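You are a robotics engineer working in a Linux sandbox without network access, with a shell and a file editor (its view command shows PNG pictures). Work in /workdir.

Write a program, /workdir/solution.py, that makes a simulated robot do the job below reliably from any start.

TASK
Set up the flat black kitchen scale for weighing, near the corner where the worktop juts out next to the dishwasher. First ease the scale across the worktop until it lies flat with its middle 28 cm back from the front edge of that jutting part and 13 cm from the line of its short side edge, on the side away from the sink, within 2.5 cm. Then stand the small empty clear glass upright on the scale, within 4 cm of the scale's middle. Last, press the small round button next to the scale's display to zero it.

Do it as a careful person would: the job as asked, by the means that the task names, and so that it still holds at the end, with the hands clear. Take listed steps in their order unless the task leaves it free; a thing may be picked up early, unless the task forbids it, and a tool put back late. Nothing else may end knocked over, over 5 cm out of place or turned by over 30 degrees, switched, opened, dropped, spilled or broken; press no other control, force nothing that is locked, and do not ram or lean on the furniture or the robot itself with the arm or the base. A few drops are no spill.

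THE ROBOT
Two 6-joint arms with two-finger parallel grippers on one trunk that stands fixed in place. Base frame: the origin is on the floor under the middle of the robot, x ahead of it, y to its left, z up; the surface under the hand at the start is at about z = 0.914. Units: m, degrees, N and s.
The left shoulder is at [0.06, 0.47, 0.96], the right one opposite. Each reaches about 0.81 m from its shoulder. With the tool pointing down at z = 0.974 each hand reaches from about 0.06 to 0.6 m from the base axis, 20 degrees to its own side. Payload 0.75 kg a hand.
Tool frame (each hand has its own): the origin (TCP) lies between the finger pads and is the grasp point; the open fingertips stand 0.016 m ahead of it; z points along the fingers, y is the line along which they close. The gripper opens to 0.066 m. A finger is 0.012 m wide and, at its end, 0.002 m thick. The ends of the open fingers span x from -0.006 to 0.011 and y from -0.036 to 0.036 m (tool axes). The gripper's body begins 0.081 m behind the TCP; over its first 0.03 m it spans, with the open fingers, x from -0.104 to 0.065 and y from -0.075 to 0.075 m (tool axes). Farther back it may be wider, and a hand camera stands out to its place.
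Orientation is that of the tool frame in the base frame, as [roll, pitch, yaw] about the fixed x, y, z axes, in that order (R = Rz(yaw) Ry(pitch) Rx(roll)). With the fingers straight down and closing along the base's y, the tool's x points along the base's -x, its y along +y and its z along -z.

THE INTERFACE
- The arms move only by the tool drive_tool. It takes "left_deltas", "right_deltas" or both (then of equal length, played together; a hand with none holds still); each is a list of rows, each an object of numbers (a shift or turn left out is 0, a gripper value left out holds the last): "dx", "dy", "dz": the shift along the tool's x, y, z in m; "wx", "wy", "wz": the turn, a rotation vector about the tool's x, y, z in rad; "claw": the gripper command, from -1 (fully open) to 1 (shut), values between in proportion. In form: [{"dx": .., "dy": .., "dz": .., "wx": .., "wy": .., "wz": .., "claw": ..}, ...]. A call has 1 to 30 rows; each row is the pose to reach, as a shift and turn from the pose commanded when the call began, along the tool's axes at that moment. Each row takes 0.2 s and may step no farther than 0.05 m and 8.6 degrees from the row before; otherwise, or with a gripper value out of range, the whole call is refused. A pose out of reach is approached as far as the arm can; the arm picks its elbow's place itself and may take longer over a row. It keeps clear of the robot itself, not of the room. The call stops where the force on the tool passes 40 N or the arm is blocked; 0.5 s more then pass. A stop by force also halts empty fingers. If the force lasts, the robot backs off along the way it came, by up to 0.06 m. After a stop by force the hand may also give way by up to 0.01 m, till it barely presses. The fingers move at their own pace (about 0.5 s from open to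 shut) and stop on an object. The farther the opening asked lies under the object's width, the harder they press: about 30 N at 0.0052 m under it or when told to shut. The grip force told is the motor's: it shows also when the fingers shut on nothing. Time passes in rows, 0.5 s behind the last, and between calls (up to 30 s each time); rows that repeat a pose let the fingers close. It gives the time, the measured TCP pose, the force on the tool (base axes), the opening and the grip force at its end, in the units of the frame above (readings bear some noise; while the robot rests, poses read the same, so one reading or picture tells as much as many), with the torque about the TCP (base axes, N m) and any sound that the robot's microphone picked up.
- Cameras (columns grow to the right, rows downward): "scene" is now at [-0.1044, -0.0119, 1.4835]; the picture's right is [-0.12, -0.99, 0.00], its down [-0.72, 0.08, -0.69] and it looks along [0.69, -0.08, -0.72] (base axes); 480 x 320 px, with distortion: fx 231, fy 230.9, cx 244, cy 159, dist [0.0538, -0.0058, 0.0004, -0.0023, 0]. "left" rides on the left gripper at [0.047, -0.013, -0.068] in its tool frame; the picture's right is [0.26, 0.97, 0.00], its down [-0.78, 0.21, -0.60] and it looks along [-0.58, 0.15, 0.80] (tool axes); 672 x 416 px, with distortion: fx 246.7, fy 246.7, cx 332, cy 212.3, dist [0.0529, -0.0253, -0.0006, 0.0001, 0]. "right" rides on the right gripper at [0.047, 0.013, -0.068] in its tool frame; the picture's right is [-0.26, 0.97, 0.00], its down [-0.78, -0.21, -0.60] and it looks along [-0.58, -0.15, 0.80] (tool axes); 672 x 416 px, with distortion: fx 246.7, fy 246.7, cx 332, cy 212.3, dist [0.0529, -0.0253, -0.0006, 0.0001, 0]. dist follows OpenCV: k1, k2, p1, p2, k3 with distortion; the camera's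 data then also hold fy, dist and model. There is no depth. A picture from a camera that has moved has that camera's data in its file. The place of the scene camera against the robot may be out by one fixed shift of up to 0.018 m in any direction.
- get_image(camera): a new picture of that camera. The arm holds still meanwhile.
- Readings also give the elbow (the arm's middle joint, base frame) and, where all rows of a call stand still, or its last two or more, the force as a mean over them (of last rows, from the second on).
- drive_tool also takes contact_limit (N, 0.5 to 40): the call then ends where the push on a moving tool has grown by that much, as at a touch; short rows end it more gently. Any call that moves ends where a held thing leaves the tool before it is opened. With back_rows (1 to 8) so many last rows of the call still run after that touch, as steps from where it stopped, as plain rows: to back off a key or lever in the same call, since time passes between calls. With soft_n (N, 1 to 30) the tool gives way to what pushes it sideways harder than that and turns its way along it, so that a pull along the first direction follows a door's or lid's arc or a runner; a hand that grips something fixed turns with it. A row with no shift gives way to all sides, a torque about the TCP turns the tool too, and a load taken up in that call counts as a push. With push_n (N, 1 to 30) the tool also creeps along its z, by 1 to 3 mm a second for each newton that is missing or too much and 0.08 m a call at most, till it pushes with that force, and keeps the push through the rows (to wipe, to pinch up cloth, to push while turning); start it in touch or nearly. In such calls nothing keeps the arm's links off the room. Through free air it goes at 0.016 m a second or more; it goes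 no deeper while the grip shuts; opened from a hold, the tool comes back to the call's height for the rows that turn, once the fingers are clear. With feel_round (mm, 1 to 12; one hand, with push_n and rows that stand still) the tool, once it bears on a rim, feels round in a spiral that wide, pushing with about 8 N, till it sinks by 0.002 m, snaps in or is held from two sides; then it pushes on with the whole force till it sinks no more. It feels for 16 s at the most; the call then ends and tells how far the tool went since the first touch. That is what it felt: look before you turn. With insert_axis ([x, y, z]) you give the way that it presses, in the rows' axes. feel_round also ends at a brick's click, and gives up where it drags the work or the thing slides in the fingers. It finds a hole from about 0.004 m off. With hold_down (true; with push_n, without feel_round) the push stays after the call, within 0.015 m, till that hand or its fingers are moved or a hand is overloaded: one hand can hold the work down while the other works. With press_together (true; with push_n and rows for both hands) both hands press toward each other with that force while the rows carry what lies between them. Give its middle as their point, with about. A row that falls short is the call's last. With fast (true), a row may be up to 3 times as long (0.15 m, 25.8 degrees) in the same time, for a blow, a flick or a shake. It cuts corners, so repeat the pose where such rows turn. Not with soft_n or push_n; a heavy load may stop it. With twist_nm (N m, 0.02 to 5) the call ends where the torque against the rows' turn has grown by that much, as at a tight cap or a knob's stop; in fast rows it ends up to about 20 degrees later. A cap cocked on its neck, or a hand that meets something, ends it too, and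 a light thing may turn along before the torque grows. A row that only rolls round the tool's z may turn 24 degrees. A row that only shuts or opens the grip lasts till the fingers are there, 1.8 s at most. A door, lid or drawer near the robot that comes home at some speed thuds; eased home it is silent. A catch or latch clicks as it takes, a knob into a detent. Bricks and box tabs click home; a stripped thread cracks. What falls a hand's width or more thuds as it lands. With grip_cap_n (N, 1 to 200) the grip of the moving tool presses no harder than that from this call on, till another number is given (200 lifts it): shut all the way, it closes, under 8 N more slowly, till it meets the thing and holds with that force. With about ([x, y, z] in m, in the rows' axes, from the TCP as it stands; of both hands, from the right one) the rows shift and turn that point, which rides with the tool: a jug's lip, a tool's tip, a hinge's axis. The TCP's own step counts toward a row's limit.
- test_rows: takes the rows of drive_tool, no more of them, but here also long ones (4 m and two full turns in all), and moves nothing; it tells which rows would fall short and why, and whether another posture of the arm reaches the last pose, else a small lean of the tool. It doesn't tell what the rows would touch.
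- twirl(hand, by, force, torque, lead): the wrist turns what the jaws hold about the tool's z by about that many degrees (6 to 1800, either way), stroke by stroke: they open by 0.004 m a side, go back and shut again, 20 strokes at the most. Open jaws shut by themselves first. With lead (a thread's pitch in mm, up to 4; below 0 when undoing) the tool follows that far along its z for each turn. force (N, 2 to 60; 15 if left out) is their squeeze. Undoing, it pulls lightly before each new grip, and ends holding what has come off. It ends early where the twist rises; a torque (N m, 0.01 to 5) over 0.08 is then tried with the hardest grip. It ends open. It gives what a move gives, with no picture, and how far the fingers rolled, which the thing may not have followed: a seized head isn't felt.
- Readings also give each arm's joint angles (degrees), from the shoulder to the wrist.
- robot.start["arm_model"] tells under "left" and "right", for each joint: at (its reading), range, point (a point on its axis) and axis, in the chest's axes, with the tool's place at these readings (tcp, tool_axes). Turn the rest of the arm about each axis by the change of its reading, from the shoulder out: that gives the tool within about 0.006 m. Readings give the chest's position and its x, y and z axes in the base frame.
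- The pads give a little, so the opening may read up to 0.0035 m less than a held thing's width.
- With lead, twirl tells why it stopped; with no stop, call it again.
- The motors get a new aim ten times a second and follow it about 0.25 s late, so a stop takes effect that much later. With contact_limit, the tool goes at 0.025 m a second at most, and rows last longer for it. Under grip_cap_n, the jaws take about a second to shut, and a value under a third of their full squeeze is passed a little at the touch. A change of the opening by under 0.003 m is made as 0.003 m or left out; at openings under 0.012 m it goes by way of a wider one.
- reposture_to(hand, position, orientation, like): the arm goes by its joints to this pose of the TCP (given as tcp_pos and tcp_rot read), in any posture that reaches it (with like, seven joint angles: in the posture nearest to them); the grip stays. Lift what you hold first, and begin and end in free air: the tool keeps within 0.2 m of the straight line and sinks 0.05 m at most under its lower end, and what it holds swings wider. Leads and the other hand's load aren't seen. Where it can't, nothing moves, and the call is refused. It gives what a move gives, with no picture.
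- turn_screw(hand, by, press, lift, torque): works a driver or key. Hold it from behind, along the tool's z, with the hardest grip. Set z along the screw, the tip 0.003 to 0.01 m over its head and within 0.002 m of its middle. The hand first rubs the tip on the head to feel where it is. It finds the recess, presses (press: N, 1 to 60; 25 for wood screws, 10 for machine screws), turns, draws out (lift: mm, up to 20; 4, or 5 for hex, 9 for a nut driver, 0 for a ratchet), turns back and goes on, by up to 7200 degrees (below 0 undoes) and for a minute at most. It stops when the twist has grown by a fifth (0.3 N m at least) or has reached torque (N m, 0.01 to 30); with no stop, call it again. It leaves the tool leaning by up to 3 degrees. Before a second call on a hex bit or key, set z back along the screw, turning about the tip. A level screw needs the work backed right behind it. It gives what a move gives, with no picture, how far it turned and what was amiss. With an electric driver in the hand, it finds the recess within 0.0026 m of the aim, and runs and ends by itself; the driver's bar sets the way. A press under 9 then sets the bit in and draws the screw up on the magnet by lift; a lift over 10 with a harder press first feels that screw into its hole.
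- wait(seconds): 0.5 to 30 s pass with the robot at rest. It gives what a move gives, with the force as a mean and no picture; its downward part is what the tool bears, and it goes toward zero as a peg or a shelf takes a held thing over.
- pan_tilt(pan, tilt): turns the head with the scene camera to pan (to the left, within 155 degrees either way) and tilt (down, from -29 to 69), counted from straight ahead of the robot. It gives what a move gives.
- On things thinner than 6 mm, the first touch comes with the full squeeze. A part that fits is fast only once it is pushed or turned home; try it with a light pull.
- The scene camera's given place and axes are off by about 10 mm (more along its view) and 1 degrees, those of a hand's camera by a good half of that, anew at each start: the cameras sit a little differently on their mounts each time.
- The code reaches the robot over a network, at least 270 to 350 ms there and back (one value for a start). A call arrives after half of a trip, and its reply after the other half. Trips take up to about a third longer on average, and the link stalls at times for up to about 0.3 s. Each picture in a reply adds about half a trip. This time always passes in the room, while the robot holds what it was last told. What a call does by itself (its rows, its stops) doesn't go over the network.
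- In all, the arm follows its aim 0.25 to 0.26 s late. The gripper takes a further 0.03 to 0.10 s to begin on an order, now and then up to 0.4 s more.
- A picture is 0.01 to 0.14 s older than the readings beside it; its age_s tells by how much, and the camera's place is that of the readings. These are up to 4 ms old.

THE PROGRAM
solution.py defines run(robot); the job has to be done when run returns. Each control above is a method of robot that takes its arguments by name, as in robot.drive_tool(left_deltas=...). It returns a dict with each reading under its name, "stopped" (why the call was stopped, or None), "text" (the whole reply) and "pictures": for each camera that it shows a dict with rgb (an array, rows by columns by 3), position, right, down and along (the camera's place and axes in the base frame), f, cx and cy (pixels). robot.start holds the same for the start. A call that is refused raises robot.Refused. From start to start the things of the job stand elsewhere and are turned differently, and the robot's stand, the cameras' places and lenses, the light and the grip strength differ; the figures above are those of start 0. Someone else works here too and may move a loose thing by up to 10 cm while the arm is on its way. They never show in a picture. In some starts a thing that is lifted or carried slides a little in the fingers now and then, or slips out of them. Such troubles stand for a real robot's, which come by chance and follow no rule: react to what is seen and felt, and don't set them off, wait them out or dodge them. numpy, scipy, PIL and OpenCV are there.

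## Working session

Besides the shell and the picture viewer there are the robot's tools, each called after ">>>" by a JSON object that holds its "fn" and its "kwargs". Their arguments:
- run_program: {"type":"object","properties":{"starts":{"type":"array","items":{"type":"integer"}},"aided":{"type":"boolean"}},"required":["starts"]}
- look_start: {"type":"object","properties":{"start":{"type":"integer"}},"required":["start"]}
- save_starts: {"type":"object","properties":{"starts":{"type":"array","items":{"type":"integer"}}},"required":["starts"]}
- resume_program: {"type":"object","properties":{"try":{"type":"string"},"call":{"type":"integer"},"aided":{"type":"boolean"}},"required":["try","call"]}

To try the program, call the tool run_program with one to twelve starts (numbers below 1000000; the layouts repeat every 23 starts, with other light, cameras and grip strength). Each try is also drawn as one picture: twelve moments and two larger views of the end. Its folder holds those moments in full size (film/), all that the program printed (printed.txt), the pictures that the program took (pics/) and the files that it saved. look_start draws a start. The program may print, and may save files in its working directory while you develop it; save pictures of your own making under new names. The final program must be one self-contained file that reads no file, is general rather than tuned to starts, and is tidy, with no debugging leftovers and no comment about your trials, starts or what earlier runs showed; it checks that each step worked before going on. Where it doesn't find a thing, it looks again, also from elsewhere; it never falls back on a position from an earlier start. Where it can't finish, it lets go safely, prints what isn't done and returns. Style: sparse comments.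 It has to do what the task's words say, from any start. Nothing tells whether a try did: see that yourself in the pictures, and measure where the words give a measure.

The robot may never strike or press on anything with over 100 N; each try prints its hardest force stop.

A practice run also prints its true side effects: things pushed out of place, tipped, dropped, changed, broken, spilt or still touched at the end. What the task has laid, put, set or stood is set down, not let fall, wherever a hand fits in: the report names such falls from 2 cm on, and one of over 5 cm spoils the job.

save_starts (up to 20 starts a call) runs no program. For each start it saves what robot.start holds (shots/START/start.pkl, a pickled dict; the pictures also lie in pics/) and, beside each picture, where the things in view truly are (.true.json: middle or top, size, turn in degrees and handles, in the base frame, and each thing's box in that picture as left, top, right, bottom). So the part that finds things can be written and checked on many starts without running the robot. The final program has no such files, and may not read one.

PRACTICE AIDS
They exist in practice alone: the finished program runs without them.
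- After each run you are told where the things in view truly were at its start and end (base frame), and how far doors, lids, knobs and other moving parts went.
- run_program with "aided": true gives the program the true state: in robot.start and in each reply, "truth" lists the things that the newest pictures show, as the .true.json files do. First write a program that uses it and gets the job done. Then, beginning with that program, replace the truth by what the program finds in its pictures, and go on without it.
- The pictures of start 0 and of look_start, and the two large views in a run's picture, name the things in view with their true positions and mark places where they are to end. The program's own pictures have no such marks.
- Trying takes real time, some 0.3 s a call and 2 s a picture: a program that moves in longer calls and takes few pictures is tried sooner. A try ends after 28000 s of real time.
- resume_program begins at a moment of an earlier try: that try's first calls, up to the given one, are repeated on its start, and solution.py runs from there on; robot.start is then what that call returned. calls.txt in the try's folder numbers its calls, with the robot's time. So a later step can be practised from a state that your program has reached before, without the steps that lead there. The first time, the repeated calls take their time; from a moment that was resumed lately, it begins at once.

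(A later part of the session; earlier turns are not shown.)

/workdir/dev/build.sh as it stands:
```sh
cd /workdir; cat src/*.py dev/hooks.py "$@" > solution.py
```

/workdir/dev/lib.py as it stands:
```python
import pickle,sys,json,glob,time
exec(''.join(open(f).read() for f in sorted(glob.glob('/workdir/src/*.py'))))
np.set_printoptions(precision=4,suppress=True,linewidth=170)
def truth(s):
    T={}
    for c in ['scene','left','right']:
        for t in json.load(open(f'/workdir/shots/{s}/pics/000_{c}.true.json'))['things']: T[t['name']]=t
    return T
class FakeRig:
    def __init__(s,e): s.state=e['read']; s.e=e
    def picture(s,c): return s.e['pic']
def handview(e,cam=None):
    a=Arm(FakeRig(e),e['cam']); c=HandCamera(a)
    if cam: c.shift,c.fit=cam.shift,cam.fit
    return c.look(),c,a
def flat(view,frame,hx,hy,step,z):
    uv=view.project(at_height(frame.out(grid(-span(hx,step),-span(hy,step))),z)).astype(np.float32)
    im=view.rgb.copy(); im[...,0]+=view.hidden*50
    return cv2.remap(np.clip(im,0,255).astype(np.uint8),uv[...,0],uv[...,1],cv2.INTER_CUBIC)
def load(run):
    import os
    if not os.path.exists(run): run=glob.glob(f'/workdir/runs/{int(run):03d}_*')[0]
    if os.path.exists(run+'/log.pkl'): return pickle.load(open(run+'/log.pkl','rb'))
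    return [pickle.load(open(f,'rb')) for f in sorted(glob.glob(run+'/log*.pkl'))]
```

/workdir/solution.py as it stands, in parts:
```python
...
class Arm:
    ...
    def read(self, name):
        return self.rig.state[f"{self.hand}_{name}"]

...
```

```bash
cd /workdir && cat src/30_view.py src/40_scale.py src/50_glass.py
```

```text
# ---------------------------------------------------------------- cameras

class View:
    """A picture and the place of its camera."""

    def __init__(self, picture):
        self.rgb = np.asarray(picture["rgb"], np.float32)
        self.position = np.array(picture["position"], float)
        self.axes = Rotation.from_matrix(np.array([picture[k] for k in ("right", "down", "along")], float).T).as_matrix()
        self.focal = np.array([picture["f"], picture.get("fy", picture["f"])], float)
        self.centre = np.array([picture["cx"], picture["cy"]], float)
        self.dist = np.array(picture.get("dist", np.zeros(5)), float)
        self.hidden = np.zeros(self.rgb.shape[:2], np.float32)

    def moved(self, shift, twist=(0, 0, 0)):
        view = copy.copy(self)
        view.position = self.position + shift
        view.axes = Rotation.from_rotvec(twist).as_matrix() @ self.axes
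        return view

    def distort(self, x, y):
        k1, k2, p1, p2, k3 = self.dist
        r2 = np.minimum(x * x + y * y, 3.0)
        gain = 1 + r2 * (k1 + r2 * (k2 + r2 * k3))
        return np.stack([x * gain + 2 * p1 * x * y + p2 * (r2 + 2 * x * x),
                         y * gain + 2 * p2 * x * y + p1 * (r2 + 2 * y * y)], -1)

    def project(self, points):
        local = (points - self.position) @ self.axes
        depth = np.maximum(local[..., 2], 1e-4)
        x, y = (np.clip(local[..., k] / depth, -4, 4) for k in (0, 1))
        return self.distort(x, y) * self.focal + self.centre

    def onto(self, pixels, z):
        """Where the pixels' rays meet the level z."""
        seen = (np.asarray(pixels, float) - self.centre) / self.focal
        flat = seen
        for _ in range(6):
            flat = flat + seen - self.distort(flat[..., 0], flat[..., 1])
        rays = at_height(flat, 1.0) @ self.axes.T
        return self.position[:2] + rays[..., :2] * ((z - self.position[2]) / rays[..., 2])[..., None]

    def sample(self, image, points):
        """The image at these points in space; nan where they are out of sight."""
        pixels = self.project(points)
        where = [pixels[..., 1], pixels[..., 0]]
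        values = ndimage.map_coordinates(image, where, order=1, cval=np.nan)
        return np.where(ndimage.map_coordinates(self.hidden, where, order=0, cval=1) > 0, np.nan, values)

    def light(self, blur=0.6):
        return cv2.GaussianBlur(self.rgb.mean(2), (0, 0), blur)


def grid(*axes):
    return np.stack(np.meshgrid(*axes, indexing="ij"), -1)


def span(half, step):
    count = int(round(half / step))
    return np.arange(-count, count + 1) * step


def climb(score, start, halves, steps, rounds=2):
    """Best point of a grid, then of ever finer grids round it."""
    best, halves, steps = np.array(start, float), np.array(halves, float), np.array(steps, float)
    for _ in range(rounds + 1):
        points = best + grid(*map(span, halves, steps)).reshape(-1, len(best))
        scores = np.concatenate([score(points[k:k + 4000]) for k in range(0, len(points), 4000)])
        best, top = points[np.argmax(scores)], float(scores.max())
        halves, steps = np.minimum(halves, 1.2 * steps), 0.4 * steps
    return best, top


def finger_outline():
    """Points on the open fingers' outline and its outward normals, in tool axes."""
    points, normals = [], []
    for side in (-1, 1):
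        upper, lower = np.array([-0.001, side * 0.033, FINGERTIP]), np.array([0.011, side * 0.033, FINGERTIP])
        corners = np.array([upper + [-0.008, side * 0.0018, -0.028], upper, lower, lower + [0.002, side * 0.0145, -0.018]])
        for a, b, count in zip(corners, corners[1:], (12, 6, 12)):
            normal = np.cross(b - a, a - [0.047, 0.0, -0.068])
            normal *= np.sign(normal @ ((a + b) / 2 - corners.mean(0))) / norm(normal)
            points.append(a + (b - a) * (np.arange(count)[:, None] + 0.5) / count)
            normals.append(np.tile(normal, (count, 1)))
    return np.vstack(points), np.vstack(normals)


class HandCamera:
    """A hand's camera, placed on its mount by where it sees the open fingers."""

    def __init__(self, arm):
        self.arm, self.shift, self.fit = arm, np.zeros(3), 0.0
        self.lean, self.lean_share = np.zeros(3), 0.0

    def calibrate(self, view):
        points, normals = finger_outline()
        light = np.log(view.light(1.0) + 15)
        position, axes = self.arm.position, self.arm.axes

        def contrast(shifts, gap):
            outside, inside = (view.sample(light, position + (points + k * normals - shifts[:, None]) @ axes.T)
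                               for k in (gap, -gap))
            return np.nan_to_num(np.clip(outside - inside, -0.3, 0.9)).mean(1)

        shift, _ = climb(lambda s: contrast(s, 0.002), np.zeros(3), [0.018] * 3, [0.002] * 3, 0)
        shift, fit = climb(lambda s: contrast(s, 0.0007), shift, [0.0028] * 3, [0.0007] * 3, 1)
        if fit > self.fit:
            self.shift, self.fit = shift, fit

    def look(self):
        arm = self.arm
        view = View(arm.rig.picture(arm.hand))
        half = arm.opening / 2
        if half > 0.0322 and self.fit < 0.75:
            self.calibrate(view)
        view = view.moved(arm.axes @ self.shift)
        for side in (-1, 1):
            hull = np.array([[x, side * (half + y), z] for z, xs, ys in (
                (FINGERTIP + 0.001, (-0.003, 0.013), (-0.002, 0.004)),
                (-0.012, (-0.012, 0.017), (-0.002, 0.027)),
                (-0.045, (-0.03, 0.02), (-0.002, 0.045))) for x in xs for y in ys])
            pixels = view.project(arm.position + hull @ arm.axes.T)
            cv2.fillConvexPoly(view.hidden, cv2.convexHull(np.int32(pixels)), 1.0)
        return view


# ---------------------------------------------------------------- seeing the scale and the worktop

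class Frame:
    """A place and a turn on the worktop."""

    def __init__(self, xy, yaw):
        self.xy, self.yaw = np.array(xy, float), float(yaw)

    def out(self, local):
        return self.xy + turn(local, self.yaw)

    def local(self, xy):
        return turn(np.asarray(xy) - self.xy, -self.yaw)


class Edge:
    """A straight level edge, given by its frame's axis across it; `rise` says which side is bright."""

    def __init__(self, axis, offset, stretch, z, rise, pieces=6):
        self.axis, self.offset, self.stretch, self.z, self.rise, self.pieces = axis, offset, stretch, z, rise, pieces

    def spots(self, along, across):
        pair = np.broadcast_arrays(self.offset + across, along)
        return np.stack(pair[::-1] if self.axis else pair, -1)

    def trace(self, view, light, frame, window):
        """Pixels of the sharpest step near the edge, one for each piece that shows one."""
        margin = 10
        across = span(window + 0.0005 * margin, 0.0005)
        along = np.linspace(*self.stretch, self.pieces * 8).reshape(self.pieces, 8)
        values = view.sample(light, at_height(frame.out(self.spots(along[..., None], across)), self.z)).mean(1)
        found = []
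        for piece, row in zip(along.mean(1), values):
            if np.isnan(row).any():
                continue
            step = self.rise * (np.roll(row, -2) - np.roll(row, 2))[margin:-margin]
            peak = int(np.argmax(step))
            dark, bright = (row[peak:peak + margin - 2].mean(), row[peak + margin + 3:peak + 2 * margin + 1].mean())[::self.rise]
            if 0 < peak < len(step) - 1 and bright > 1.15 * dark + 3:
                near = slice(max(peak - 5, 0), peak + 6)
                weight = np.maximum(step[near] - 0.6 * step[peak], 0) + 1e-9
                found.append(self.spots(piece, np.average(across[margin:-margin][near], weights=weight)))
        return view.project(at_height(frame.out(np.reshape(found, (-1, 2))), self.z))

    def misfit(self, view, frame, pixels):
        """In pixels; bright things spill a little over dark ones."""
        spots = frame.local(view.onto(pixels, self.z))
        nudged = at_height(frame.out(spots + 0.001 * np.eye(2)[self.axis]), self.z)
        return (spots[:, self.axis] - self.offset) * np.linalg.norm(view.project(nudged) - pixels, axis=1) / 0.001 + 0.3 * self.rise


def display_edges(view, scale):
    return [Edge(axis, DISPLAY[axis] + side * DISPLAY_HALF[axis],
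                 DISPLAY[1 - axis] + np.array([-1, 1]) * (DISPLAY_HALF[1 - axis] - 0.004), SCALE_TOP, -side, 2 if axis else 4)
            for axis in (0, 1) for side in (-1, 1)]


def scale_edges(view, scale):
    eye, edges = scale.local(view.position[:2]), display_edges(view, scale)
    for axis in (0, 1):
        for side in (-1, 1):
            wall_in_view = side * eye[axis] > SCALE_HALF[axis]
            stretch = np.array([-1, 1]) * (SCALE_HALF[1 - axis] - 0.02)
            edges.append(Edge(axis, side * SCALE_HALF[axis], stretch, SCALE_TOP - PLATE * wall_in_view, side, 8))
    return edges


def spot_scale(view, around, reach, yaws, least=0.25):
    """The best match for the outline of a black slab with a lit display."""
    step, band = 0.004, 0.014
    light = view.light()
    spots = grid(span(SCALE_HALF[0] + band, step), span(SCALE_HALF[1] + band, step))
    beyond_slab, beyond_display = (np.abs(spots) - SCALE_HALF).max(-1), (np.abs(spots - DISPLAY) - DISPLAY_HALF).max(-1)
    outside, inside = beyond_slab > 0.001, (beyond_slab < -0.001) & (beyond_slab > -band) & (beyond_display > 0)
    lit, bezel = beyond_display < 0, (beyond_display > 0.004) & (beyond_display < 0.011)
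    slab, display = (np.float32(bright / bright.sum() - dark / dark.sum()) for bright, dark in ((outside, inside), (lit, bezel)))
    field = grid(span(reach + SCALE_HALF[0] + band, step), span(reach + SCALE_HALF[1] + band, step))
    level = np.nanpercentile(view.sample(light, at_height(around + field, SCALE_TOP)), 75)
    best = (least, None)
    for yaw in yaws:
        frame = Frame(around, yaw)
        flat = view.sample(light, at_height(frame.out(field), SCALE_TOP)) / level
        flat = np.float32(np.nan_to_num((np.clip(flat, 0.3, 0.8) - 0.3) / 0.5, nan=0.4))
        match = cv2.matchTemplate(flat, slab, cv2.TM_CCORR)
        match += 0.4 * ndimage.maximum_filter(cv2.matchTemplate(flat, display, cv2.TM_CCORR), 3)
        row, column = np.unravel_index(np.argmax(match), match.shape)
        if match[row, column] > best[0]:
            best = (float(match[row, column]), Frame(frame.out(field[row, column] - spots[0, 0]), yaw))
    return best[1]


def corrected(view, correction):
    """The view from a camera that stands higher (m) and leans about x and y (degrees)."""
    return view.moved(correction[0] * UP, np.radians([correction[1], correction[2], 0.0]))


def fit_edges(view, correction, frames, edges_of, doubt, windows):
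    """Fits the camera's correction and the frames to the edges in the picture.

    Gives these and, for each frame, the share of its edges' pieces that fit.
    """
    light = view.light()
    x = np.concatenate([correction] + [[*f.xy, f.yaw] for f in frames])
    first = np.concatenate([np.zeros(3), x[3:]])
    slack = np.concatenate([doubt] + [[0.05, 0.05, 10.0]] * len(frames))

    def unpack(x):
        return corrected(view, x), [Frame(part[:2], part[2]) for part in x[3:].reshape(-1, 3)]

    def misfits(x):
        seen, placed = unpack(x)
        return [edge.misfit(seen, placed[k], pixels) for k, edge, pixels in traced]

    def residuals(x):
        scaled = np.concatenate(misfits(x)) / 0.5
        return np.concatenate([np.sign(scaled) * np.sqrt(np.log1p(scaled**2)), (x - first) / slack])

    for window in windows:
        seen, placed = unpack(x)
        traced = [(k, edge, edge.trace(seen, light, frame, window))
                  for k, frame in enumerate(placed) for edge in edges_of[k](seen, frame)]
        x = least_squares(residuals, x, x_scale=slack, max_nfev=30).x
    shares = [sum(np.sum(np.abs(m) < 1.5) for (j, _, _), m in zip(traced, misfits(x)) if j == k)
              / sum(edge.pieces for j, edge, _ in traced if j == k) for k in range(len(frames))]
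    return x[:3], unpack(x)[1], shares


def fit_scale(view, around, reach, yaws, guesses, edges, doubt, windows):
    """Fits the scale from each guess of the camera's correction; gives the best correction, scale and share."""
    fits = []
    for guess in guesses:
        rough = spot_scale(corrected(view, guess), around, reach, yaws)
        if rough is not None:
            correction, (scale,), (share,) = fit_edges(view, guess, [rough], [edges], doubt, windows)
            fits.append((correction, scale, share))
            if share > 0.8 and norm(correction / doubt) < 2:
                break
    return max(fits, key=lambda fit: fit[2] - 0.02 * norm(fit[0] / doubt) ** 2, default=(None, None, 0.0))


def spot_front_edge(view, light, scale):
    """The top of the jutting part's front edge, as a frame on it, from the stretch beyond the scale."""
    across, along = np.arange(-0.46, -0.02, 0.002), np.arange(-0.42, -0.14, 0.004)
    best = (0.0, None)
    for yaw in span(16, 1):
        frame = Frame(scale.xy, yaw)
        values = np.ma.masked_invalid(view.sample(light, at_height(frame.out(grid(across, along)), WORKTOP))).mean(1).filled(np.nan)
        top, face, behind, below = (np.interp(across + d, across, values) for d in (0.004, -0.004, 0.03, -0.04))
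        score = np.nan_to_num(top - face) * (top > 0.7 * behind) * (behind > 0.7 * top) * (below < 0.6 * top)
        if score.max() > best[0]:
            best = (score.max(), Frame(frame.out([across[np.argmax(score)], 0.0]), yaw))
    return best[1]


def spot_side_edge(view, light, front, scale):
    """The jutting part's corner, and whether the scale leaves the side edge in view."""
    across = np.arange(-0.1, 0.4, 0.002)
    spots = front.out(grid(np.arange(0.02, 0.105, 0.004), across))
    values = view.sample(light, at_height(spots, WORKTOP))
    covered = np.zeros(values.shape, bool)
    for z in (WORKTOP, SCALE_TOP):
        local = scale.local(view.onto(view.project(at_height(spots, WORKTOP)), z))
        covered |= (np.abs(local) < SCALE_HALF + 0.004).all(-1)
    level = np.nanmedian(view.sample(light, at_height(front.out(grid(np.arange(0.02, 0.1, 0.004), np.arange(-0.3, -0.14, 0.004))), WORKTOP)))
    steps = ndimage.uniform_filter1d(np.nan_to_num(values), 4, axis=1)
    inner, outer = np.roll(steps, 3, axis=1), np.roll(steps, -3, axis=1)
    beyond = np.roll(ndimage.uniform_filter1d(np.nan_to_num(values), 20, axis=1), -13, axis=1)
    free = ndimage.maximum_filter1d(covered, 11, axis=1) == 0
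    votes = (np.clip((inner - outer) / level, 0, 1) * (free & (inner > 0.5 * level) & (beyond < 0.5 * inner)))[:, 10:-25].sum(0)
    if votes.max() > 2.5:
        return Frame(front.out([0.0, across[10 + np.argmax(votes)]]), front.yaw), True
    return Frame(front.out([0.0, front.local(scale.xy)[1] + SCALE_HALF[1] + 0.005]), front.yaw), False


def survey(view):
    """From the scene camera: the corrected view, the scale, the corner and whether its side edge was seen."""
    doubt = [0.015, 1.2, 1.2]
    correction, scale, share = fit_scale(view, np.array([0.45, -0.1]), 0.3, np.arange(-180, 180, 6),
                                         [(lift, 0, 0) for lift in (0, -0.025, 0.025, -0.045)],
                                         scale_edges, doubt, (0.012, 0.007, 0.005))
    if share < 0.45:
        return None
    seen, light = corrected(view, correction), view.light()
    front = spot_front_edge(seen, light, scale)
    if front is None:
        return None
    corner, side_seen = spot_side_edge(seen, light, front, scale)

    def worktop_edges(seen, frame):
        clear = min(frame.local(scale.xy)[1] - 0.13, -0.03) if frame.local(scale.xy)[0] < 0.17 else -0.03
        edges = [Edge(0, 0.0, (-0.5, clear), WORKTOP, 1, 14), Edge(0, 0.0, (-0.5, clear), WORKTOP - SLAB, 1, 14)]
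        if side_seen:
            edges.append(Edge(1, 0.0, (0.02, 0.105), WORKTOP, -1, 6))
        return edges

    correction, (scale, corner), shares = fit_edges(view, correction, [scale, corner], [scale_edges, worktop_edges],
                                                    doubt, (0.008, 0.005))
    return (corrected(view, correction), scale, corner, side_seen) if shares[0] > 0.45 and shares[1] > 0.6 else None


class CloseUp:
    """The scale as a hand's camera shows it, in the terms of that arm's readings.

    `lean` turns the tool's read axes into its true ones, and `lift` is how far it truly stands above its reading.
    With the lean known from an earlier look, the display alone is enough.
    """

    def __init__(self, camera, expected, lean=None):
        self.camera, arm, view = camera, camera.arm, camera.look()
        if lean is None:
            start, doubt = view.moved(0, camera.lean), 1.5 if camera.lean_share > 0.66 else 4.0
            guesses = [(0, 0, 0)] + [(0, *3.0 * heading(way)) for way in range(0, 360, 90)]
            fit = fit_scale(start, expected.xy, 0.14, expected.yaw + span(21, 3), guesses,
                            scale_edges, [0.007, doubt, doubt], (0.014, 0.008, 0.004, 0.003))
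            if fit[2] > camera.lean_share:
                camera.lean, camera.lean_share = camera.lean + np.radians([*fit[0][1:], 0.0]), fit[2]
        else:
            start = view.moved(0, Rotation.from_matrix(lean).as_rotvec())
            fit = fit_scale(start, expected.xy, 0.04, expected.yaw + span(9, 3), [(lift, 0, 0) for lift in (0, 0.01, -0.01)],
                            display_edges, [0.01, 0.5, 0.5], (0.007, 0.004, 0.002))
        correction, self.seen, self.share = fit
        self.found = self.share > 0.4
        if not self.found:
            return
        self.view = corrected(start, correction)
        lean = self.view.axes @ view.axes.T
        tcp = self.view.position + lean @ (arm.position - view.position)
        slew = float(np.clip(wrap(expected.yaw - self.seen.yaw), -9, 9))
        self.lean = Rotation.from_euler("z", slew, degrees=True).as_matrix() @ lean
        self.lift = float(tcp[2] - arm.position[2])
        self.scale = Frame(arm.position[:2] + turn(self.seen.xy - tcp[:2], slew), self.seen.yaw + slew)

    def still_there(self):
        """Looks again from where the hand is now."""
        view = self.camera.look()
        mount = view.position - self.camera.arm.position
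        view = view.moved(self.lean @ mount - mount + self.lift * UP, Rotation.from_matrix(self.lean).as_rotvec())
        rough = spot_scale(view, self.scale.xy, 0.11, self.scale.yaw + span(12, 4), 0.0)
        debug("still there", rough and rough.xy - self.scale.xy)
        return rough is not None and norm(rough.xy - self.scale.xy) < 0.022

    def shows_zero(self):
        """A reading of one digit, as "0 g", takes up about two fifths of the display."""
        step = 0.0004
        spots = DISPLAY + grid(span(DISPLAY_HALF[0] - 0.003, step), span(DISPLAY_HALF[1] - 0.003, step))
        light = self.view.sample(self.view.light(0.4), at_height(self.seen.out(spots), SCALE_TOP))
        inked = np.flatnonzero((light < 0.7 * np.percentile(light, 80)).sum(0) > 6)
        debug("ink", len(inked) and step * np.ptp(inked))
        return len(inked) > 0 and 0.015 < step * np.ptp(inked) < 0.037
# ---------------------------------------------------------------- seeing the glass

GRASP_HEIGHT = 0.047


def glass_radius(height):
    return GLASS_FOOT + (GLASS_RIM - GLASS_FOOT) * height / GLASS_HEIGHT


class GlassMatcher:
    """Scores places for the glass by the green tint that ends at its outline.

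    A place is the point of the glass's axis at grasp height and, if given, its lean sideways and away.
    """

    def __init__(self, view, blur):
        self.view = view
        red, green, blue = np.moveaxis(np.log(cv2.GaussianBlur(view.rgb, (0, 0), blur) + 14), -1, 0)
        self.tint, self.blue, self.light = 1.7 * green - red - 0.7 * blue, blue - green, green

    def frames(self, places):
        middle = places[:, None, :3]
        up = np.broadcast_to(UP, middle.shape)
        side = np.cross(up, middle - self.view.position)
        side /= np.linalg.norm(side, axis=-1, keepdims=True)
        if places.shape[1] > 3:
            up = up + places[:, 3, None, None] * side + places[:, 4, None, None] * np.cross(side, up)
            side = np.cross(up, middle - self.view.position)
            side /= np.linalg.norm(side, axis=-1, keepdims=True)
        return middle, side, np.cross(side, up), up

    def outline(self, places):
        """Points of the outline, its outward normals and each point's weight."""
        middle, side, away, up = self.frames(places)
        heights = np.tile(np.linspace(0.012, 0.07, 10), 2)[:, None]
        sides = np.repeat([-1.0, 1.0], 10)[:, None]
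        distance = np.linalg.norm((middle - self.view.position)[..., :2], axis=-1, keepdims=True)
        radii = glass_radius(heights) / np.sqrt(1 - np.minimum(glass_radius(heights) / distance, 0.6) ** 2)
        points = [middle + up * (heights - GRASP_HEIGHT) + side * sides * radii]
        normals, weights = [side * sides], [np.ones(20)]
        for height, face, weight in ((0.008, -1, 1.0), (GLASS_HEIGHT, -1, 0.4), (GLASS_HEIGHT, 1, 0.6)):
            across, deep = heading(90 + np.linspace(-55, 55, 7))[..., None]
            arc = middle + up * (height - GRASP_HEIGHT) + glass_radius(height) * (side * across + away * deep * face)
            normal = np.cross(side * deep - away * across * face, arc - self.view.position)
            normal *= np.sign(normal[..., 2:] * (height - GRASP_HEIGHT)) / np.linalg.norm(normal, axis=-1, keepdims=True)
            points.append(arc)
            normals.append(normal)
            weights.append(np.full(7, weight))
        return np.concatenate(points, 1), np.concatenate(normals, 1), np.concatenate(weights)

    def edges(self, places, gap):
        points, normals, weights = self.outline(places)
        step = self.view.sample(self.tint, points - gap * normals) - self.view.sample(self.tint, points + gap * normals)
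        return np.nan_to_num(np.maximum(np.tanh(step / 0.1), -0.3), nan=0.2) @ weights / weights.sum()

    def body(self, places, ground):
        """From 0 to 1: how much of the lower half is tinted worktop, and neither dark nor blue."""
        middle, side, _, up = self.frames(places)
        across, heights = grid(np.array([-0.014, 0.0, 0.014]), np.array([0.012, 0.024, 0.036])).reshape(-1, 2).T[..., None]
        points = middle + side * across + up * (heights - GRASP_HEIGHT)
        tint, blue, light = (self.view.sample(image, points) - level
                             for image, level in zip((self.tint, self.blue, self.light), ground))
        return (np.nan_to_num(np.clip(tint / 0.06, 0, 1)) * (blue < 0.14) * (light > -0.65)).mean(1)

    def search(self, around, reach, level=WORKTOP):
        """The best place on the worktop within reach of a spot, and its score."""
        patch = at_height(around + grid(span(0.12, 0.008), span(0.12, 0.008)), WORKTOP)
        light = self.view.sample(self.light, patch)
        if np.isnan(light).mean() > 0.9:
            return None, 0.0
        patch = patch[light > np.nanpercentile(light, 75) - 0.5]
        ground = [np.nanmedian(self.view.sample(image, patch)) for image in (self.tint, self.blue, self.light)]
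        return climb(lambda places: self.edges(places, 0.005) * self.body(places, ground) ** 2,
                     at_height(around, level + GRASP_HEIGHT), [reach, reach, 0.01], [0.005, 0.005, 0.01], 1)

    def search_scale(self, scale):
        """The best place on the scale's top, in the scale's axes, and its score."""
        return climb(lambda spots: self.edges(at_height(scale.out(spots), SCALE_TOP + GRASP_HEIGHT), 0.004),
                     [0, 0], SCALE_HALF, [0.004, 0.004], 1)

    def refine(self, place, lean, doubt):
        """The place and lean near a known one; doubt is the reach sideways, away and up."""
        _, side, away, _ = (v[0, 0] for v in self.frames(place[None]))
        basis = np.array([side, away, UP])

        def score(offsets, gap):
            places = np.concatenate([place + offsets[:, :3] @ basis, offsets[:, 3:]], 1)
            stray = np.concatenate([offsets[:, :3] / doubt, (offsets[:, 3:] - lean) / 0.08], 1)
            return self.edges(places, gap) - 0.02 * (stray**2).sum(1)

        offset, _ = climb(lambda o: score(o, 0.004), [0, 0, 0, *lean], [*doubt, 0, 0], [0.002, 0.005, 0.003, 1, 1], 0)
        offset, fit = climb(lambda o: score(o, 0.0025), offset, [0.003, 0.008, 0.004, 0.07, 0.05],
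                            [0.0015, 0.004, 0.002, 0.035, 0.05], 2)
        return place + offset[:3] @ basis, offset[3:], fit
```

```bash
cd /workdir && cat dev/hooks.py dev/x1.py dev/s.py dev/d.sh dev/show.py
```

```text
import pickle as _pk
_LOG=[]; _TRUTH={}; _TAG=['']
_call=Rig.call
def _logged(self,name,**a):
    r=_call(self,name,**a)
    for t in r.get('truth') or []: _TRUTH[t['name']]=t
    if name=='get_image':
        c=a['camera']
        _LOG.append(dict(tag=_TAG[0],cam=c,pic=r['pictures'][c],truth=dict(_TRUTH),read={k:v for k,v in self.state.items() if k not in('pictures','truth','arm_model')}))
        _pk.dump(_LOG[-1],open(f'log{len(_LOG)-1:03d}.pkl','wb'))
        if _tr()!=_SEEN[0]: _SEEN[0]=_tr(); debug('   TRUTH',c,_tr())
    else:
        x=[l for l in r['text'].split('\n') if not l.startswith(('left_','right_','chest','head','clock','left joints','right joints','stops so far'))]
        if x: debug('   !',r.get('clock'),name,' | '.join(x)[:260])
    return r
Rig.call=_logged
def brief(a,tag=''):
    print(f"{tag:7s} t{a.rig.state['clock']:6.1f}",a.position,'e',np.round((a.position-a.goal[0])*1000).astype(int),'q',a.joints.round().astype(int),'F',np.round(a.read('contact_force')).astype(int),'w',a.read('gripper_width'))
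def snap(rig,cam,tag):
    _TAG[0]=tag; return rig.picture(cam)
np.set_printoptions(precision=4,suppress=True,linewidth=170)
_F=open('dbg.txt','w')
def debug(*a):
    print(f'[{len(_LOG)-1}]',*[round(x,3) if isinstance(x,float) else x for x in a],file=_F,flush=True)
def debug_arm(a,tag):
    debug(f"{tag:6s} t{a.rig.state['clock']:6.1f}",a.position,'e',np.round((a.position-a.goal[0])*1000).astype(int),'q',a.joints.round().astype(int),'F',np.round(a.read('contact_force')).astype(int),'w',a.read('gripper_width'))
def _tr():
    return ' '.join(f"{k.split()[-1]}{np.round(_TRUTH[k]['centre'],3)}y{_TRUTH[k]['yaw']:.0f}t{_TRUTH[k]['tilt']}" for k in ('kitchen scale','juice glass') if k in _TRUTH)
_SEEN=['']
def debug_look(rig,cam): rig.picture(cam)
_LAG=open('lag.txt','w'); _learn=Arm.learn
def _l2(self):
    print(self.side,*self.joints.round(1),*(self.solve(*self.aim)-self.solve(self.position,self.axes)).round(2),*self.way.round(1),*((self.position-self.goal[0])*1000).round(1),*np.round(self.read('contact_force')),self.opening,file=_LAG,flush=True); _learn(self)
Arm.learn=_l2
_mv=Arm.move; _ON=[0]
def _m2(self,*a,**k):
    r=_mv(self,*a,**k)
    if _ON[0]: debug_arm(self,'mv'); self.rig.picture(self.hand)
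    return r
Arm.move=_m2
_pr=Push.run
def _p2(self,lean):
    _ON[0]=1; r=_pr(self,lean); _ON[0]=0
    return r
Push.run=_p2
def run(robot):
    job=Job(robot); job.left.park(); job.right.park(); job.cameras[job.right].look(); job.overview(); job.slide_scale()
"""one-line summaries: python3 dev/s.py RUNNO"""
import sys,glob,re,numpy as np
for r in sys.argv[1:]:
  for d in sorted(glob.glob(f'/workdir/runs/{int(r):03d}_*'),key=lambda d:int(d.split('start')[-1])):
    t=open(d+'/dbg.txt').read(); out=[]
    for l in t.split('\n'):
        m=re.match(r'\[(\d+)\]\s+(.*)',l)
        if not m: continue
        i,s=m.groups(); n=[float(x) for x in re.findall(r'-?\d+\.?\d*(?:e-?\d+)?',s)]
        if s.startswith('scale error'):
            e=f'E({n[0]*1000:.0f},{n[1]*1000:.0f},{n[4]:.0f}d)'
            if not any(o.startswith('E(') for o in out[-4:]) or abs(n[0]-last[0])+abs(n[1]-last[1])>.004: out.append(e)
            last=n
        elif s.startswith('stance'): out.append(f"{s.split()[1][0].upper()}t{n[0]:.0f}{'s' if n[2] else ''}")
        elif s.startswith('still there'): out.append('st%.0f'%(np.hypot(*n[:2])*1000) if n else 'stNONE')
        elif s.startswith('pushed'): out.append('ok' if 'True' in s else f'ABORT@{i}')
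        elif s.startswith('survey'): out.append(f'SURVEYFAIL@{i}')
        elif s.startswith('close') and n[0]<.6: out.append(f'close{n[0]:.2f}@{i}')
        elif s.startswith('glass'): out.append(f'g{n[-1]:.2f}')
        elif s.startswith('servo') and n[-1]<.38: out.append(f'servo{n[-1]:.2f}@{i}')
        elif s.startswith('shut'): out.append(f'w{n[-1]*1000:.0f}'); w=n[-1]
        elif s.startswith('carry') and abs(n[-1]-w)>.0015: out.append(f'W{n[-1]*1000:.0f}'); w=n[-1]
        elif s.startswith('unmoved'): out.append(f'un{n[0]:.2f}')
        elif s.startswith('on scale'): out.append(f'on({n[0]*1000:.0f},{n[1]*1000:.0f}){n[2]:.2f}')
        elif s.startswith('button') and n[0]<.7: out.append(f'btn{n[0]:.2f}@{i}')
        elif s.startswith('ink'): out.append(f'ink{n[0]*1000:.0f}')
        elif s.startswith('!'): out.append('click' if s.endswith('heard: click') else f'\n   !@{i} '+s[2:150]+'\n  ')
    print(d.split('/')[-1],' '.join(out))
for r in "$@"; do for d in /workdir/runs/$(printf %03d $r)_*; do echo "== $d"; grep -v -e "\] push " -e felt -e "\] top" -e begin -e "\] tilt" -e servo -e "\] carry" -e "grasp " -e "shut " -e "down " -e "\] close" -e "\] button" -e "\] press" -e hint -e "heard: click" $d/dbg.txt | cut -c1-150; done; done
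exec(open('/workdir/dev/lib.py').read())
L=load(sys.argv[1])
idx=[int(a) for a in sys.argv[2:]] or range(len(L))
ims=[]
for i in idx:
    e=L[i]; im=e['pic']['rgb']
    if e['cam']!='scene': im=im[::-1,::-1]
    im=cv2.resize(np.ascontiguousarray(im),(672,416) if e['cam']!='scene' else (624,416),interpolation=cv2.INTER_CUBIC)
    im=cv2.copyMakeBorder(im,0,0,0,672-im.shape[1],cv2.BORDER_CONSTANT)
    cv2.putText(im,f"{i} {e['cam']} {e['tag']}",(3,15),0,0.5,(255,0,0),1); ims.append(im)
if len(ims)%2: ims.append(ims[0]*0)
cv2.imwrite('/workdir/pics/v.png',np.vstack([np.hstack(ims[i:i+2]) for i in range(0,len(ims),2)])[:,:,::-1])
```

```bash
cd /workdir && sh dev/build.sh && python3 -c "import ast;ast.parse(open('solution.py').read())" && echo ok
```

```text
ok
```

>>> {"fn": "run_program", "kwargs": {"starts": [17,13,20,21,22], "aided": true}}

```text
start 17: the program ran to its end; ended at 364 s after 185 calls; force stops 0; side effects: none; picture: runs/021_start17/film.png
truly, at the start (base frame, m): kitchen scale middle [0.321, -0.122, 0.923], turned -90.0 degrees; near end of the bench top [0.655, -0.095, 0.914], turned -90.0 degrees; juice glass middle [0.563, 0.086, 0.952], turned 68.0 degrees; kitchen scale tare button middle [0.235, -0.177, 0.933], slid to -0.0 (shut 0.0, open 0.002); dishwasher start button middle [0.377, 0.132, 0.808], slid to -0.0 (shut 0.0, open 0.003); dishwasher quick button middle [0.377, 0.19, 0.808], slid to -0.0 (shut 0.0, open 0.003); dishwasher power button middle [0.377, 0.248, 0.808], slid to -0.0 (shut 0.0, open 0.003); used dinner plate middle [0.615, -0.41, 0.926], turned -90.0 degrees; cutlery drawer middle [0.526, -0.339, 0.751], slid to 0.0 (shut 0.0, open 0.59); spray trigger middle [0.715, 0.115, 1.144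], turned to -0.0 degrees (shut 0.0, open 22.0)
truly, at the end (base frame, m): kitchen scale middle [0.503, -0.174, 0.923], turned -92.0 degrees; near end of the bench top [0.655, -0.095, 0.914], turned -90.0 degrees; juice glass middle [0.524, -0.156, 0.97], turned 21.0 degrees; salad spinner bowl middle [0.588, 0.392, 0.984], turned -90.0 degrees; salad spinner basket middle [0.588, 0.392, 0.977], turned -90.0 degrees; striped tea towel middle [0.478, 0.648, 0.929], its own corners [[0.507, 0.755, 0.843], [0.314, 0.616, 0.861], [0.511, 0.55, 0.921], [0.376, 0.661, 0.941]], 25% lying open; used dinner plate middle [0.615, -0.41, 0.926], turned -90.0 degrees; used cereal bowl middle [0.56, -0.65, 0.948], turned -90.0 degrees; dishwasher power button middle [0.377, 0.248, 0.808], slid to -0.0 (shut 0.0, open 0.003); frying pan middle [0.699, 0.47, 0.986], turned 77.0 degrees; dishwasher quick button middle [0.377, 0.19, 0.808], slid to -0.0 (shut 0.0, open 0.003); printed drying mat middle [0.666, 0.453, 0.917], turned -90.0 degrees
truly, parts that move: kitchen scale tare button slides from 0 (shut) to 2 (open) mm: -0 at the start, -0 to 2 on the way, -0 at the end; dishwasher start button slides from 0 (shut) to 3 (open) mm: -0 at the start, -0 to -0 on the way, -0 at the end; dishwasher quick button slides from 0 (shut) to 3 (open) mm: -0 at the start, -0 to -0 on the way, -0 at the end; dishwasher power button slides from 0 (shut) to 3 (open) mm: -0 at the start, -0 to -0 on the way, -0 at the end; cutlery drawer slides from 0 (shut) to 590 (open) mm: 0 at the start, 0 to 0 on the way, 0 at the end; spray trigger turns from 0 (shut) to 22 (open) degrees: -0 at the start, -0 to -0 on the way, -0 at the end; utensil drawer slides from 0 (shut) to 590 (open) mm: 0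 at the start, 0 to 0 on the way, 0 at the end
Done: the scale lies at its place, the glass stands on it and the display reads zero.

start 13: the program ran to its end; ended at 328 s after 168 calls; force stops 0; side effects: none; picture: runs/021_start13/film.png
truly, at the start (base frame, m): kitchen scale middle [0.476, -0.092, 0.923], turned -90.0 degrees; near end of the bench top [0.705, -0.045, 0.914], turned -90.0 degrees; juice glass middle [0.564, 0.167, 0.952], turned 27.0 degrees; kitchen scale tare button middle [0.39, -0.147, 0.933], slid to -0.0 (shut 0.0, open 0.002); used coffee mug middle [0.59, -0.76, 0.961], turned -130.0 degrees; dishwasher start button middle [0.427, 0.182, 0.808], slid to -0.0 (shut 0.0, open 0.003); dishwasher quick button middle [0.427, 0.24, 0.808], slid to -0.0 (shut 0.0, open 0.003); teaspoon middle [0.56, -0.92, 0.921], turned -82.0 degrees; used cereal bowl middle [0.61, -0.6, 0.948], turned -90.0 degrees; dishwasher power button middle [0.427, 0.298, 0.808], slid to -0.0 (shut 0.0, open 0.003)
truly, at the end (base frame, m): kitchen scale middle [0.554, -0.116, 0.923], turned -89.0 degrees; near end of the bench top [0.705, -0.045, 0.914], turned -90.0 degrees; juice glass middle [0.556, -0.113, 0.97], turned -4.0 degrees; salad spinner bowl middle [0.638, 0.442, 0.984], turned -90.0 degrees; salad spinner basket middle [0.638, 0.442, 0.977], turned -90.0 degrees; used cereal bowl middle [0.61, -0.6, 0.948], turned -90.0 degrees; striped tea towel middle [0.528, 0.698, 0.929], its own corners [[0.557, 0.805, 0.843], [0.364, 0.666, 0.861], [0.561, 0.6, 0.921], [0.426, 0.711, 0.941]], 25% lying open; dishwasher quick button middle [0.427, 0.24, 0.808], slid to -0.0 (shut 0.0, open 0.003); used dinner plate middle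 [0.665, -0.36, 0.926], turned -90.0 degrees
truly, parts that move: kitchen scale tare button slides from 0 (shut) to 2 (open) mm: -0 at the start, -0 to 2 on the way, -0 at the end; dishwasher start button slides from 0 (shut) to 3 (open) mm: -0 at the start, -0 to -0 on the way, -0 at the end; dishwasher quick button slides from 0 (shut) to 3 (open) mm: -0 at the start, -0 to -0 on the way, -0 at the end; dishwasher power button slides from 0 (shut) to 3 (open) mm: -0 at the start, -0 to -0 on the way, -0 at the end; spray trigger turns from 0 (shut) to 22 (open) degrees: -0 at the start, -0 to -0 on the way, -0 at the end; cutlery drawer slides from 0 (shut) to 590 (open) mm: 0 at the start, 0 to 0 on the way, 0 at the end; utensil drawer slides from 0 (shut) to 590 (open) mm: 0 at the start, 0 to 0 on the way, 0 at the end
Done: the scale lies at its place, the glass stands on it and the display reads zero.

start 20: the program ran to its end; ended at 306 s after 177 calls; force stops 0; side effects: none; picture: runs/021_start20/film.png
truly, at the start (base frame, m): kitchen scale middle [0.347, -0.187, 0.923], turned -90.0 degrees; near end of the bench top [0.655, -0.045, 0.914], turned -90.0 degrees; juice glass middle [0.541, 0.15, 0.952], turned 16.0 degrees; kitchen scale tare button middle [0.261, -0.242, 0.933], slid to -0.0 (shut 0.0, open 0.002); dishwasher start button middle [0.377, 0.182, 0.808], slid to -0.0 (shut 0.0, open 0.003); dishwasher quick button middle [0.377, 0.24, 0.808], slid to -0.0 (shut 0.0, open 0.003); dishwasher power button middle [0.377, 0.298, 0.808], slid to -0.0 (shut 0.0, open 0.003); used dinner plate middle [0.615, -0.36, 0.926], turned -90.0 degrees
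truly, at the end (base frame, m): kitchen scale middle [0.504, -0.125, 0.923], turned -92.0 degrees; near end of the bench top [0.655, -0.045, 0.914], turned -90.0 degrees; juice glass middle [0.503, -0.122, 0.97], turned -16.0 degrees; kitchen scale tare button middle [0.416, -0.177, 0.933], slid to -0.0 (shut 0.0, open 0.002); salad spinner bowl middle [0.588, 0.442, 0.984], turned -90.0 degrees; salad spinner basket middle [0.588, 0.442, 0.977], turned -90.0 degrees; used cereal bowl middle [0.56, -0.6, 0.948], turned -90.0 degrees; striped tea towel middle [0.478, 0.698, 0.929], its own corners [[0.507, 0.805, 0.843], [0.314, 0.666, 0.861], [0.511, 0.6, 0.921], [0.376, 0.711, 0.941]], 25% lying open; dishwasher power button middle [0.377, 0.298, 0.808], slid to -0.0 (shut 0.0, open 0.003); used dinner plate middle [0.615, -0.36, 0.926], turned -90.0 degrees; dishwasher quick button middle [0.377, 0.24, 0.808], slid to -0.0 (shut 0.0, open 0.003); frying pan middle [0.699, 0.52, 0.986], turned 77.0 degrees; printed drying mat middle [0.666, 0.503, 0.917], turned -90.0 degrees; dishwasher start button middle [0.377, 0.182, 0.808], slid to -0.0 (shut 0.0, open 0.003); used coffee mug middle [0.54, -0.76, 0.961], turned -130.0 degrees
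truly, parts that move: kitchen scale tare button slides from 0 (shut) to 2 (open) mm: -0 at the start, -0 to 2 on the way, -0 at the end; dishwasher start button slides from 0 (shut) to 3 (open) mm: -0 at the start, -0 to -0 on the way, -0 at the end; dishwasher quick button slides from 0 (shut) to 3 (open) mm: -0 at the start, -0 to -0 on the way, -0 at the end; dishwasher power button slides from 0 (shut) to 3 (open) mm: -0 at the start, -0 to -0 on the way, -0 at the end; cutlery drawer slides from 0 (shut) to 590 (open) mm: 0 at the start, 0 to 0 on the way, 0 at the end; utensil drawer slides from 0 (shut) to 590 (open) mm: 0 at the start, 0 to 0 on the way, 0 at the end; spray trigger turns from 0 (shut) to 22 (open) degrees: -0 at the start, -0 to -0 on the way, -0 at the end
Done: the scale lies at its place, the glass stands on it and the display reads zero.

start 21: the program ran to its end; ended at 273 s after 151 calls; force stops 0; side effects: none; picture: runs/021_start21/film.png
truly, at the start (base frame, m): kitchen scale middle [0.372, -0.164, 0.923], turned -90.0 degrees; near end of the bench top [0.655, -0.095, 0.914], turned -90.0 degrees; juice glass middle [0.507, 0.18, 0.952], turned 173.0 degrees; kitchen scale tare button middle [0.286, -0.219, 0.933], slid to -0.0 (shut 0.0, open 0.002); salad spinner bowl middle [0.588, 0.392, 0.984], turned -90.0 degrees; salad spinner basket middle [0.588, 0.392, 0.977], turned -90.0 degrees; striped tea towel middle [0.478, 0.648, 0.929], its own corners [[0.507, 0.755, 0.843], [0.314, 0.615, 0.861], [0.511, 0.55, 0.921], [0.376, 0.661, 0.941]], 25% lying open; frying pan middle [0.699, 0.47, 0.986], turned 77.0 degrees; printed drying mat middle [0.666, 0.453, 0.917], turned -90.0 degrees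; dishwasher power button middle [0.377, 0.248, 0.808], slid to -0.0 (shut 0.0, open 0.003); dishwasher quick button middle [0.377, 0.19, 0.808], slid to -0.0 (shut 0.0, open 0.003); used dinner plate middle [0.615, -0.41, 0.926], turned -90.0 degrees
truly, at the end (base frame, m): kitchen scale middle [0.504, -0.17, 0.923], turned -90.0 degrees; near end of the bench top [0.655, -0.095, 0.914], turned -90.0 degrees; juice glass middle [0.511, -0.169, 0.97], turned 133.0 degrees; kitchen scale tare button middle [0.418, -0.225, 0.933], slid to -0.0 (shut 0.0, open 0.002); salad spinner bowl middle [0.588, 0.392, 0.984], turned -90.0 degrees; salad spinner basket middle [0.588, 0.392, 0.977], turned -90.0 degrees; striped tea towel middle [0.478, 0.648, 0.929], its own corners [[0.507, 0.755, 0.843], [0.314, 0.615, 0.861], [0.511, 0.55, 0.921], [0.376, 0.661, 0.941]], 25% lying open; used dinner plate middle [0.615, -0.41, 0.926], turned -90.0 degrees; used cereal bowl middle [0.56, -0.65, 0.948], turned -90.0 degrees; dishwasher power button middle [0.377, 0.248, 0.808], slid to -0.0 (shut 0.0, open 0.003); frying pan middle [0.699, 0.47, 0.986], turned 77.0 degrees; printed drying mat middle [0.666, 0.453, 0.917], turned -90.0 degrees; dishwasher quick button middle [0.377, 0.19, 0.808], slid to -0.0 (shut 0.0, open 0.003)
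truly, parts that move: kitchen scale tare button slides from 0 (shut) to 2 (open) mm: -0 at the start, -0 to 2 on the way, -0 at the end; dishwasher power button slides from 0 (shut) to 3 (open) mm: -0 at the start, -0 to -0 on the way, -0 at the end; dishwasher quick button slides from 0 (shut) to 3 (open) mm: -0 at the start, -0 to -0 on the way, -0 at the end; dishwasher start button slides from 0 (shut) to 3 (open) mm: -0 at the start, -0 to -0 on the way, -0 at the end; cutlery drawer slides from 0 (shut) to 590 (open) mm: 0 at the start, 0 to 0 on the way, 0 at the end; spray trigger turns from 0 (shut) to 22 (open) degrees: -0 at the start, -0 to -0 on the way, -0 at the end; utensil drawer slides from 0 (shut) to 590 (open) mm: 0 at the start, 0 to 0 on the way, 0 at the end
Done: the scale lies at its place, the glass stands on it and the display reads zero.

start 22: the program ran to its end; ended at 355 s after 184 calls; force stops 0; side effects: none; picture: runs/021_start22/film.png
truly, at the start (base frame, m): kitchen scale middle [0.365, -0.148, 0.923], turned -90.0 degrees; near end of the bench top [0.655, -0.095, 0.914], turned -90.0 degrees; juice glass middle [0.538, 0.087, 0.952], turned -86.0 degrees; kitchen scale tare button middle [0.279, -0.203, 0.933], slid to -0.0 (shut 0.0, open 0.002); dishwasher start button middle [0.377, 0.132, 0.808], slid to -0.0 (shut 0.0, open 0.003); dishwasher quick button middle [0.377, 0.19, 0.808], slid to -0.0 (shut 0.0, open 0.003); used dinner plate middle [0.615, -0.41, 0.926], turned -90.0 degrees; dishwasher power button middle [0.377, 0.248, 0.808], slid to -0.0 (shut 0.0, open 0.003); cutlery drawer middle [0.526, -0.339, 0.751], slid to 0.0 (shut 0.0, open 0.59); spray trigger middle [0.715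, 0.115, 1.144], turned to -0.0 degrees (shut 0.0, open 22.0)
truly, at the end (base frame, m): kitchen scale middle [0.501, -0.173, 0.923], turned -90.0 degrees; near end of the bench top [0.655, -0.095, 0.914], turned -90.0 degrees; juice glass middle [0.498, -0.179, 0.97], turned -112.0 degrees; kitchen scale tare button middle [0.415, -0.228, 0.933], slid to -0.0 (shut 0.0, open 0.002); salad spinner bowl middle [0.588, 0.392, 0.984], turned -90.0 degrees; salad spinner basket middle [0.588, 0.392, 0.977], turned -90.0 degrees; striped tea towel middle [0.478, 0.648, 0.929], its own corners [[0.507, 0.755, 0.843], [0.314, 0.616, 0.861], [0.511, 0.55, 0.921], [0.376, 0.661, 0.941]], 25% lying open; used cereal bowl middle [0.56, -0.65, 0.948], turned -90.0 degrees; used dinner plate middle [0.615, -0.41, 0.926], turned -90.0 degrees; dishwasher power button middle [0.377, 0.248, 0.808], slid to -0.0 (shut 0.0, open 0.003); frying pan middle [0.699, 0.47, 0.986], turned 77.0 degrees; printed drying mat middle [0.666, 0.453, 0.917], turned -90.0 degrees; dishwasher quick button middle [0.377, 0.19, 0.808], slid to -0.0 (shut 0.0, open 0.003)
truly, parts that move: kitchen scale tare button slides from 0 (shut) to 2 (open) mm: -0 at the start, -0 to 2.1 on the way, -0 at the end; dishwasher start button slides from 0 (shut) to 3 (open) mm: -0 at the start, -0 to -0 on the way, -0 at the end; dishwasher quick button slides from 0 (shut) to 3 (open) mm: -0 at the start, -0 to -0 on the way, -0 at the end; dishwasher power button slides from 0 (shut) to 3 (open) mm: -0 at the start, -0 to -0 on the way, -0 at the end; cutlery drawer slides from 0 (shut) to 590 (open) mm: 0 at the start, 0 to 0 on the way, 0 at the end; spray trigger turns from 0 (shut) to 22 (open) degrees: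 -0 at the start, -0 to -0 on the way, -0 at the end; utensil drawer slides from 0 (shut) to 590 (open) mm: 0 at the start, 0 to 0 on the way, 0 at the end
Done: the scale lies at its place, the glass stands on it and the display reads zero.
```

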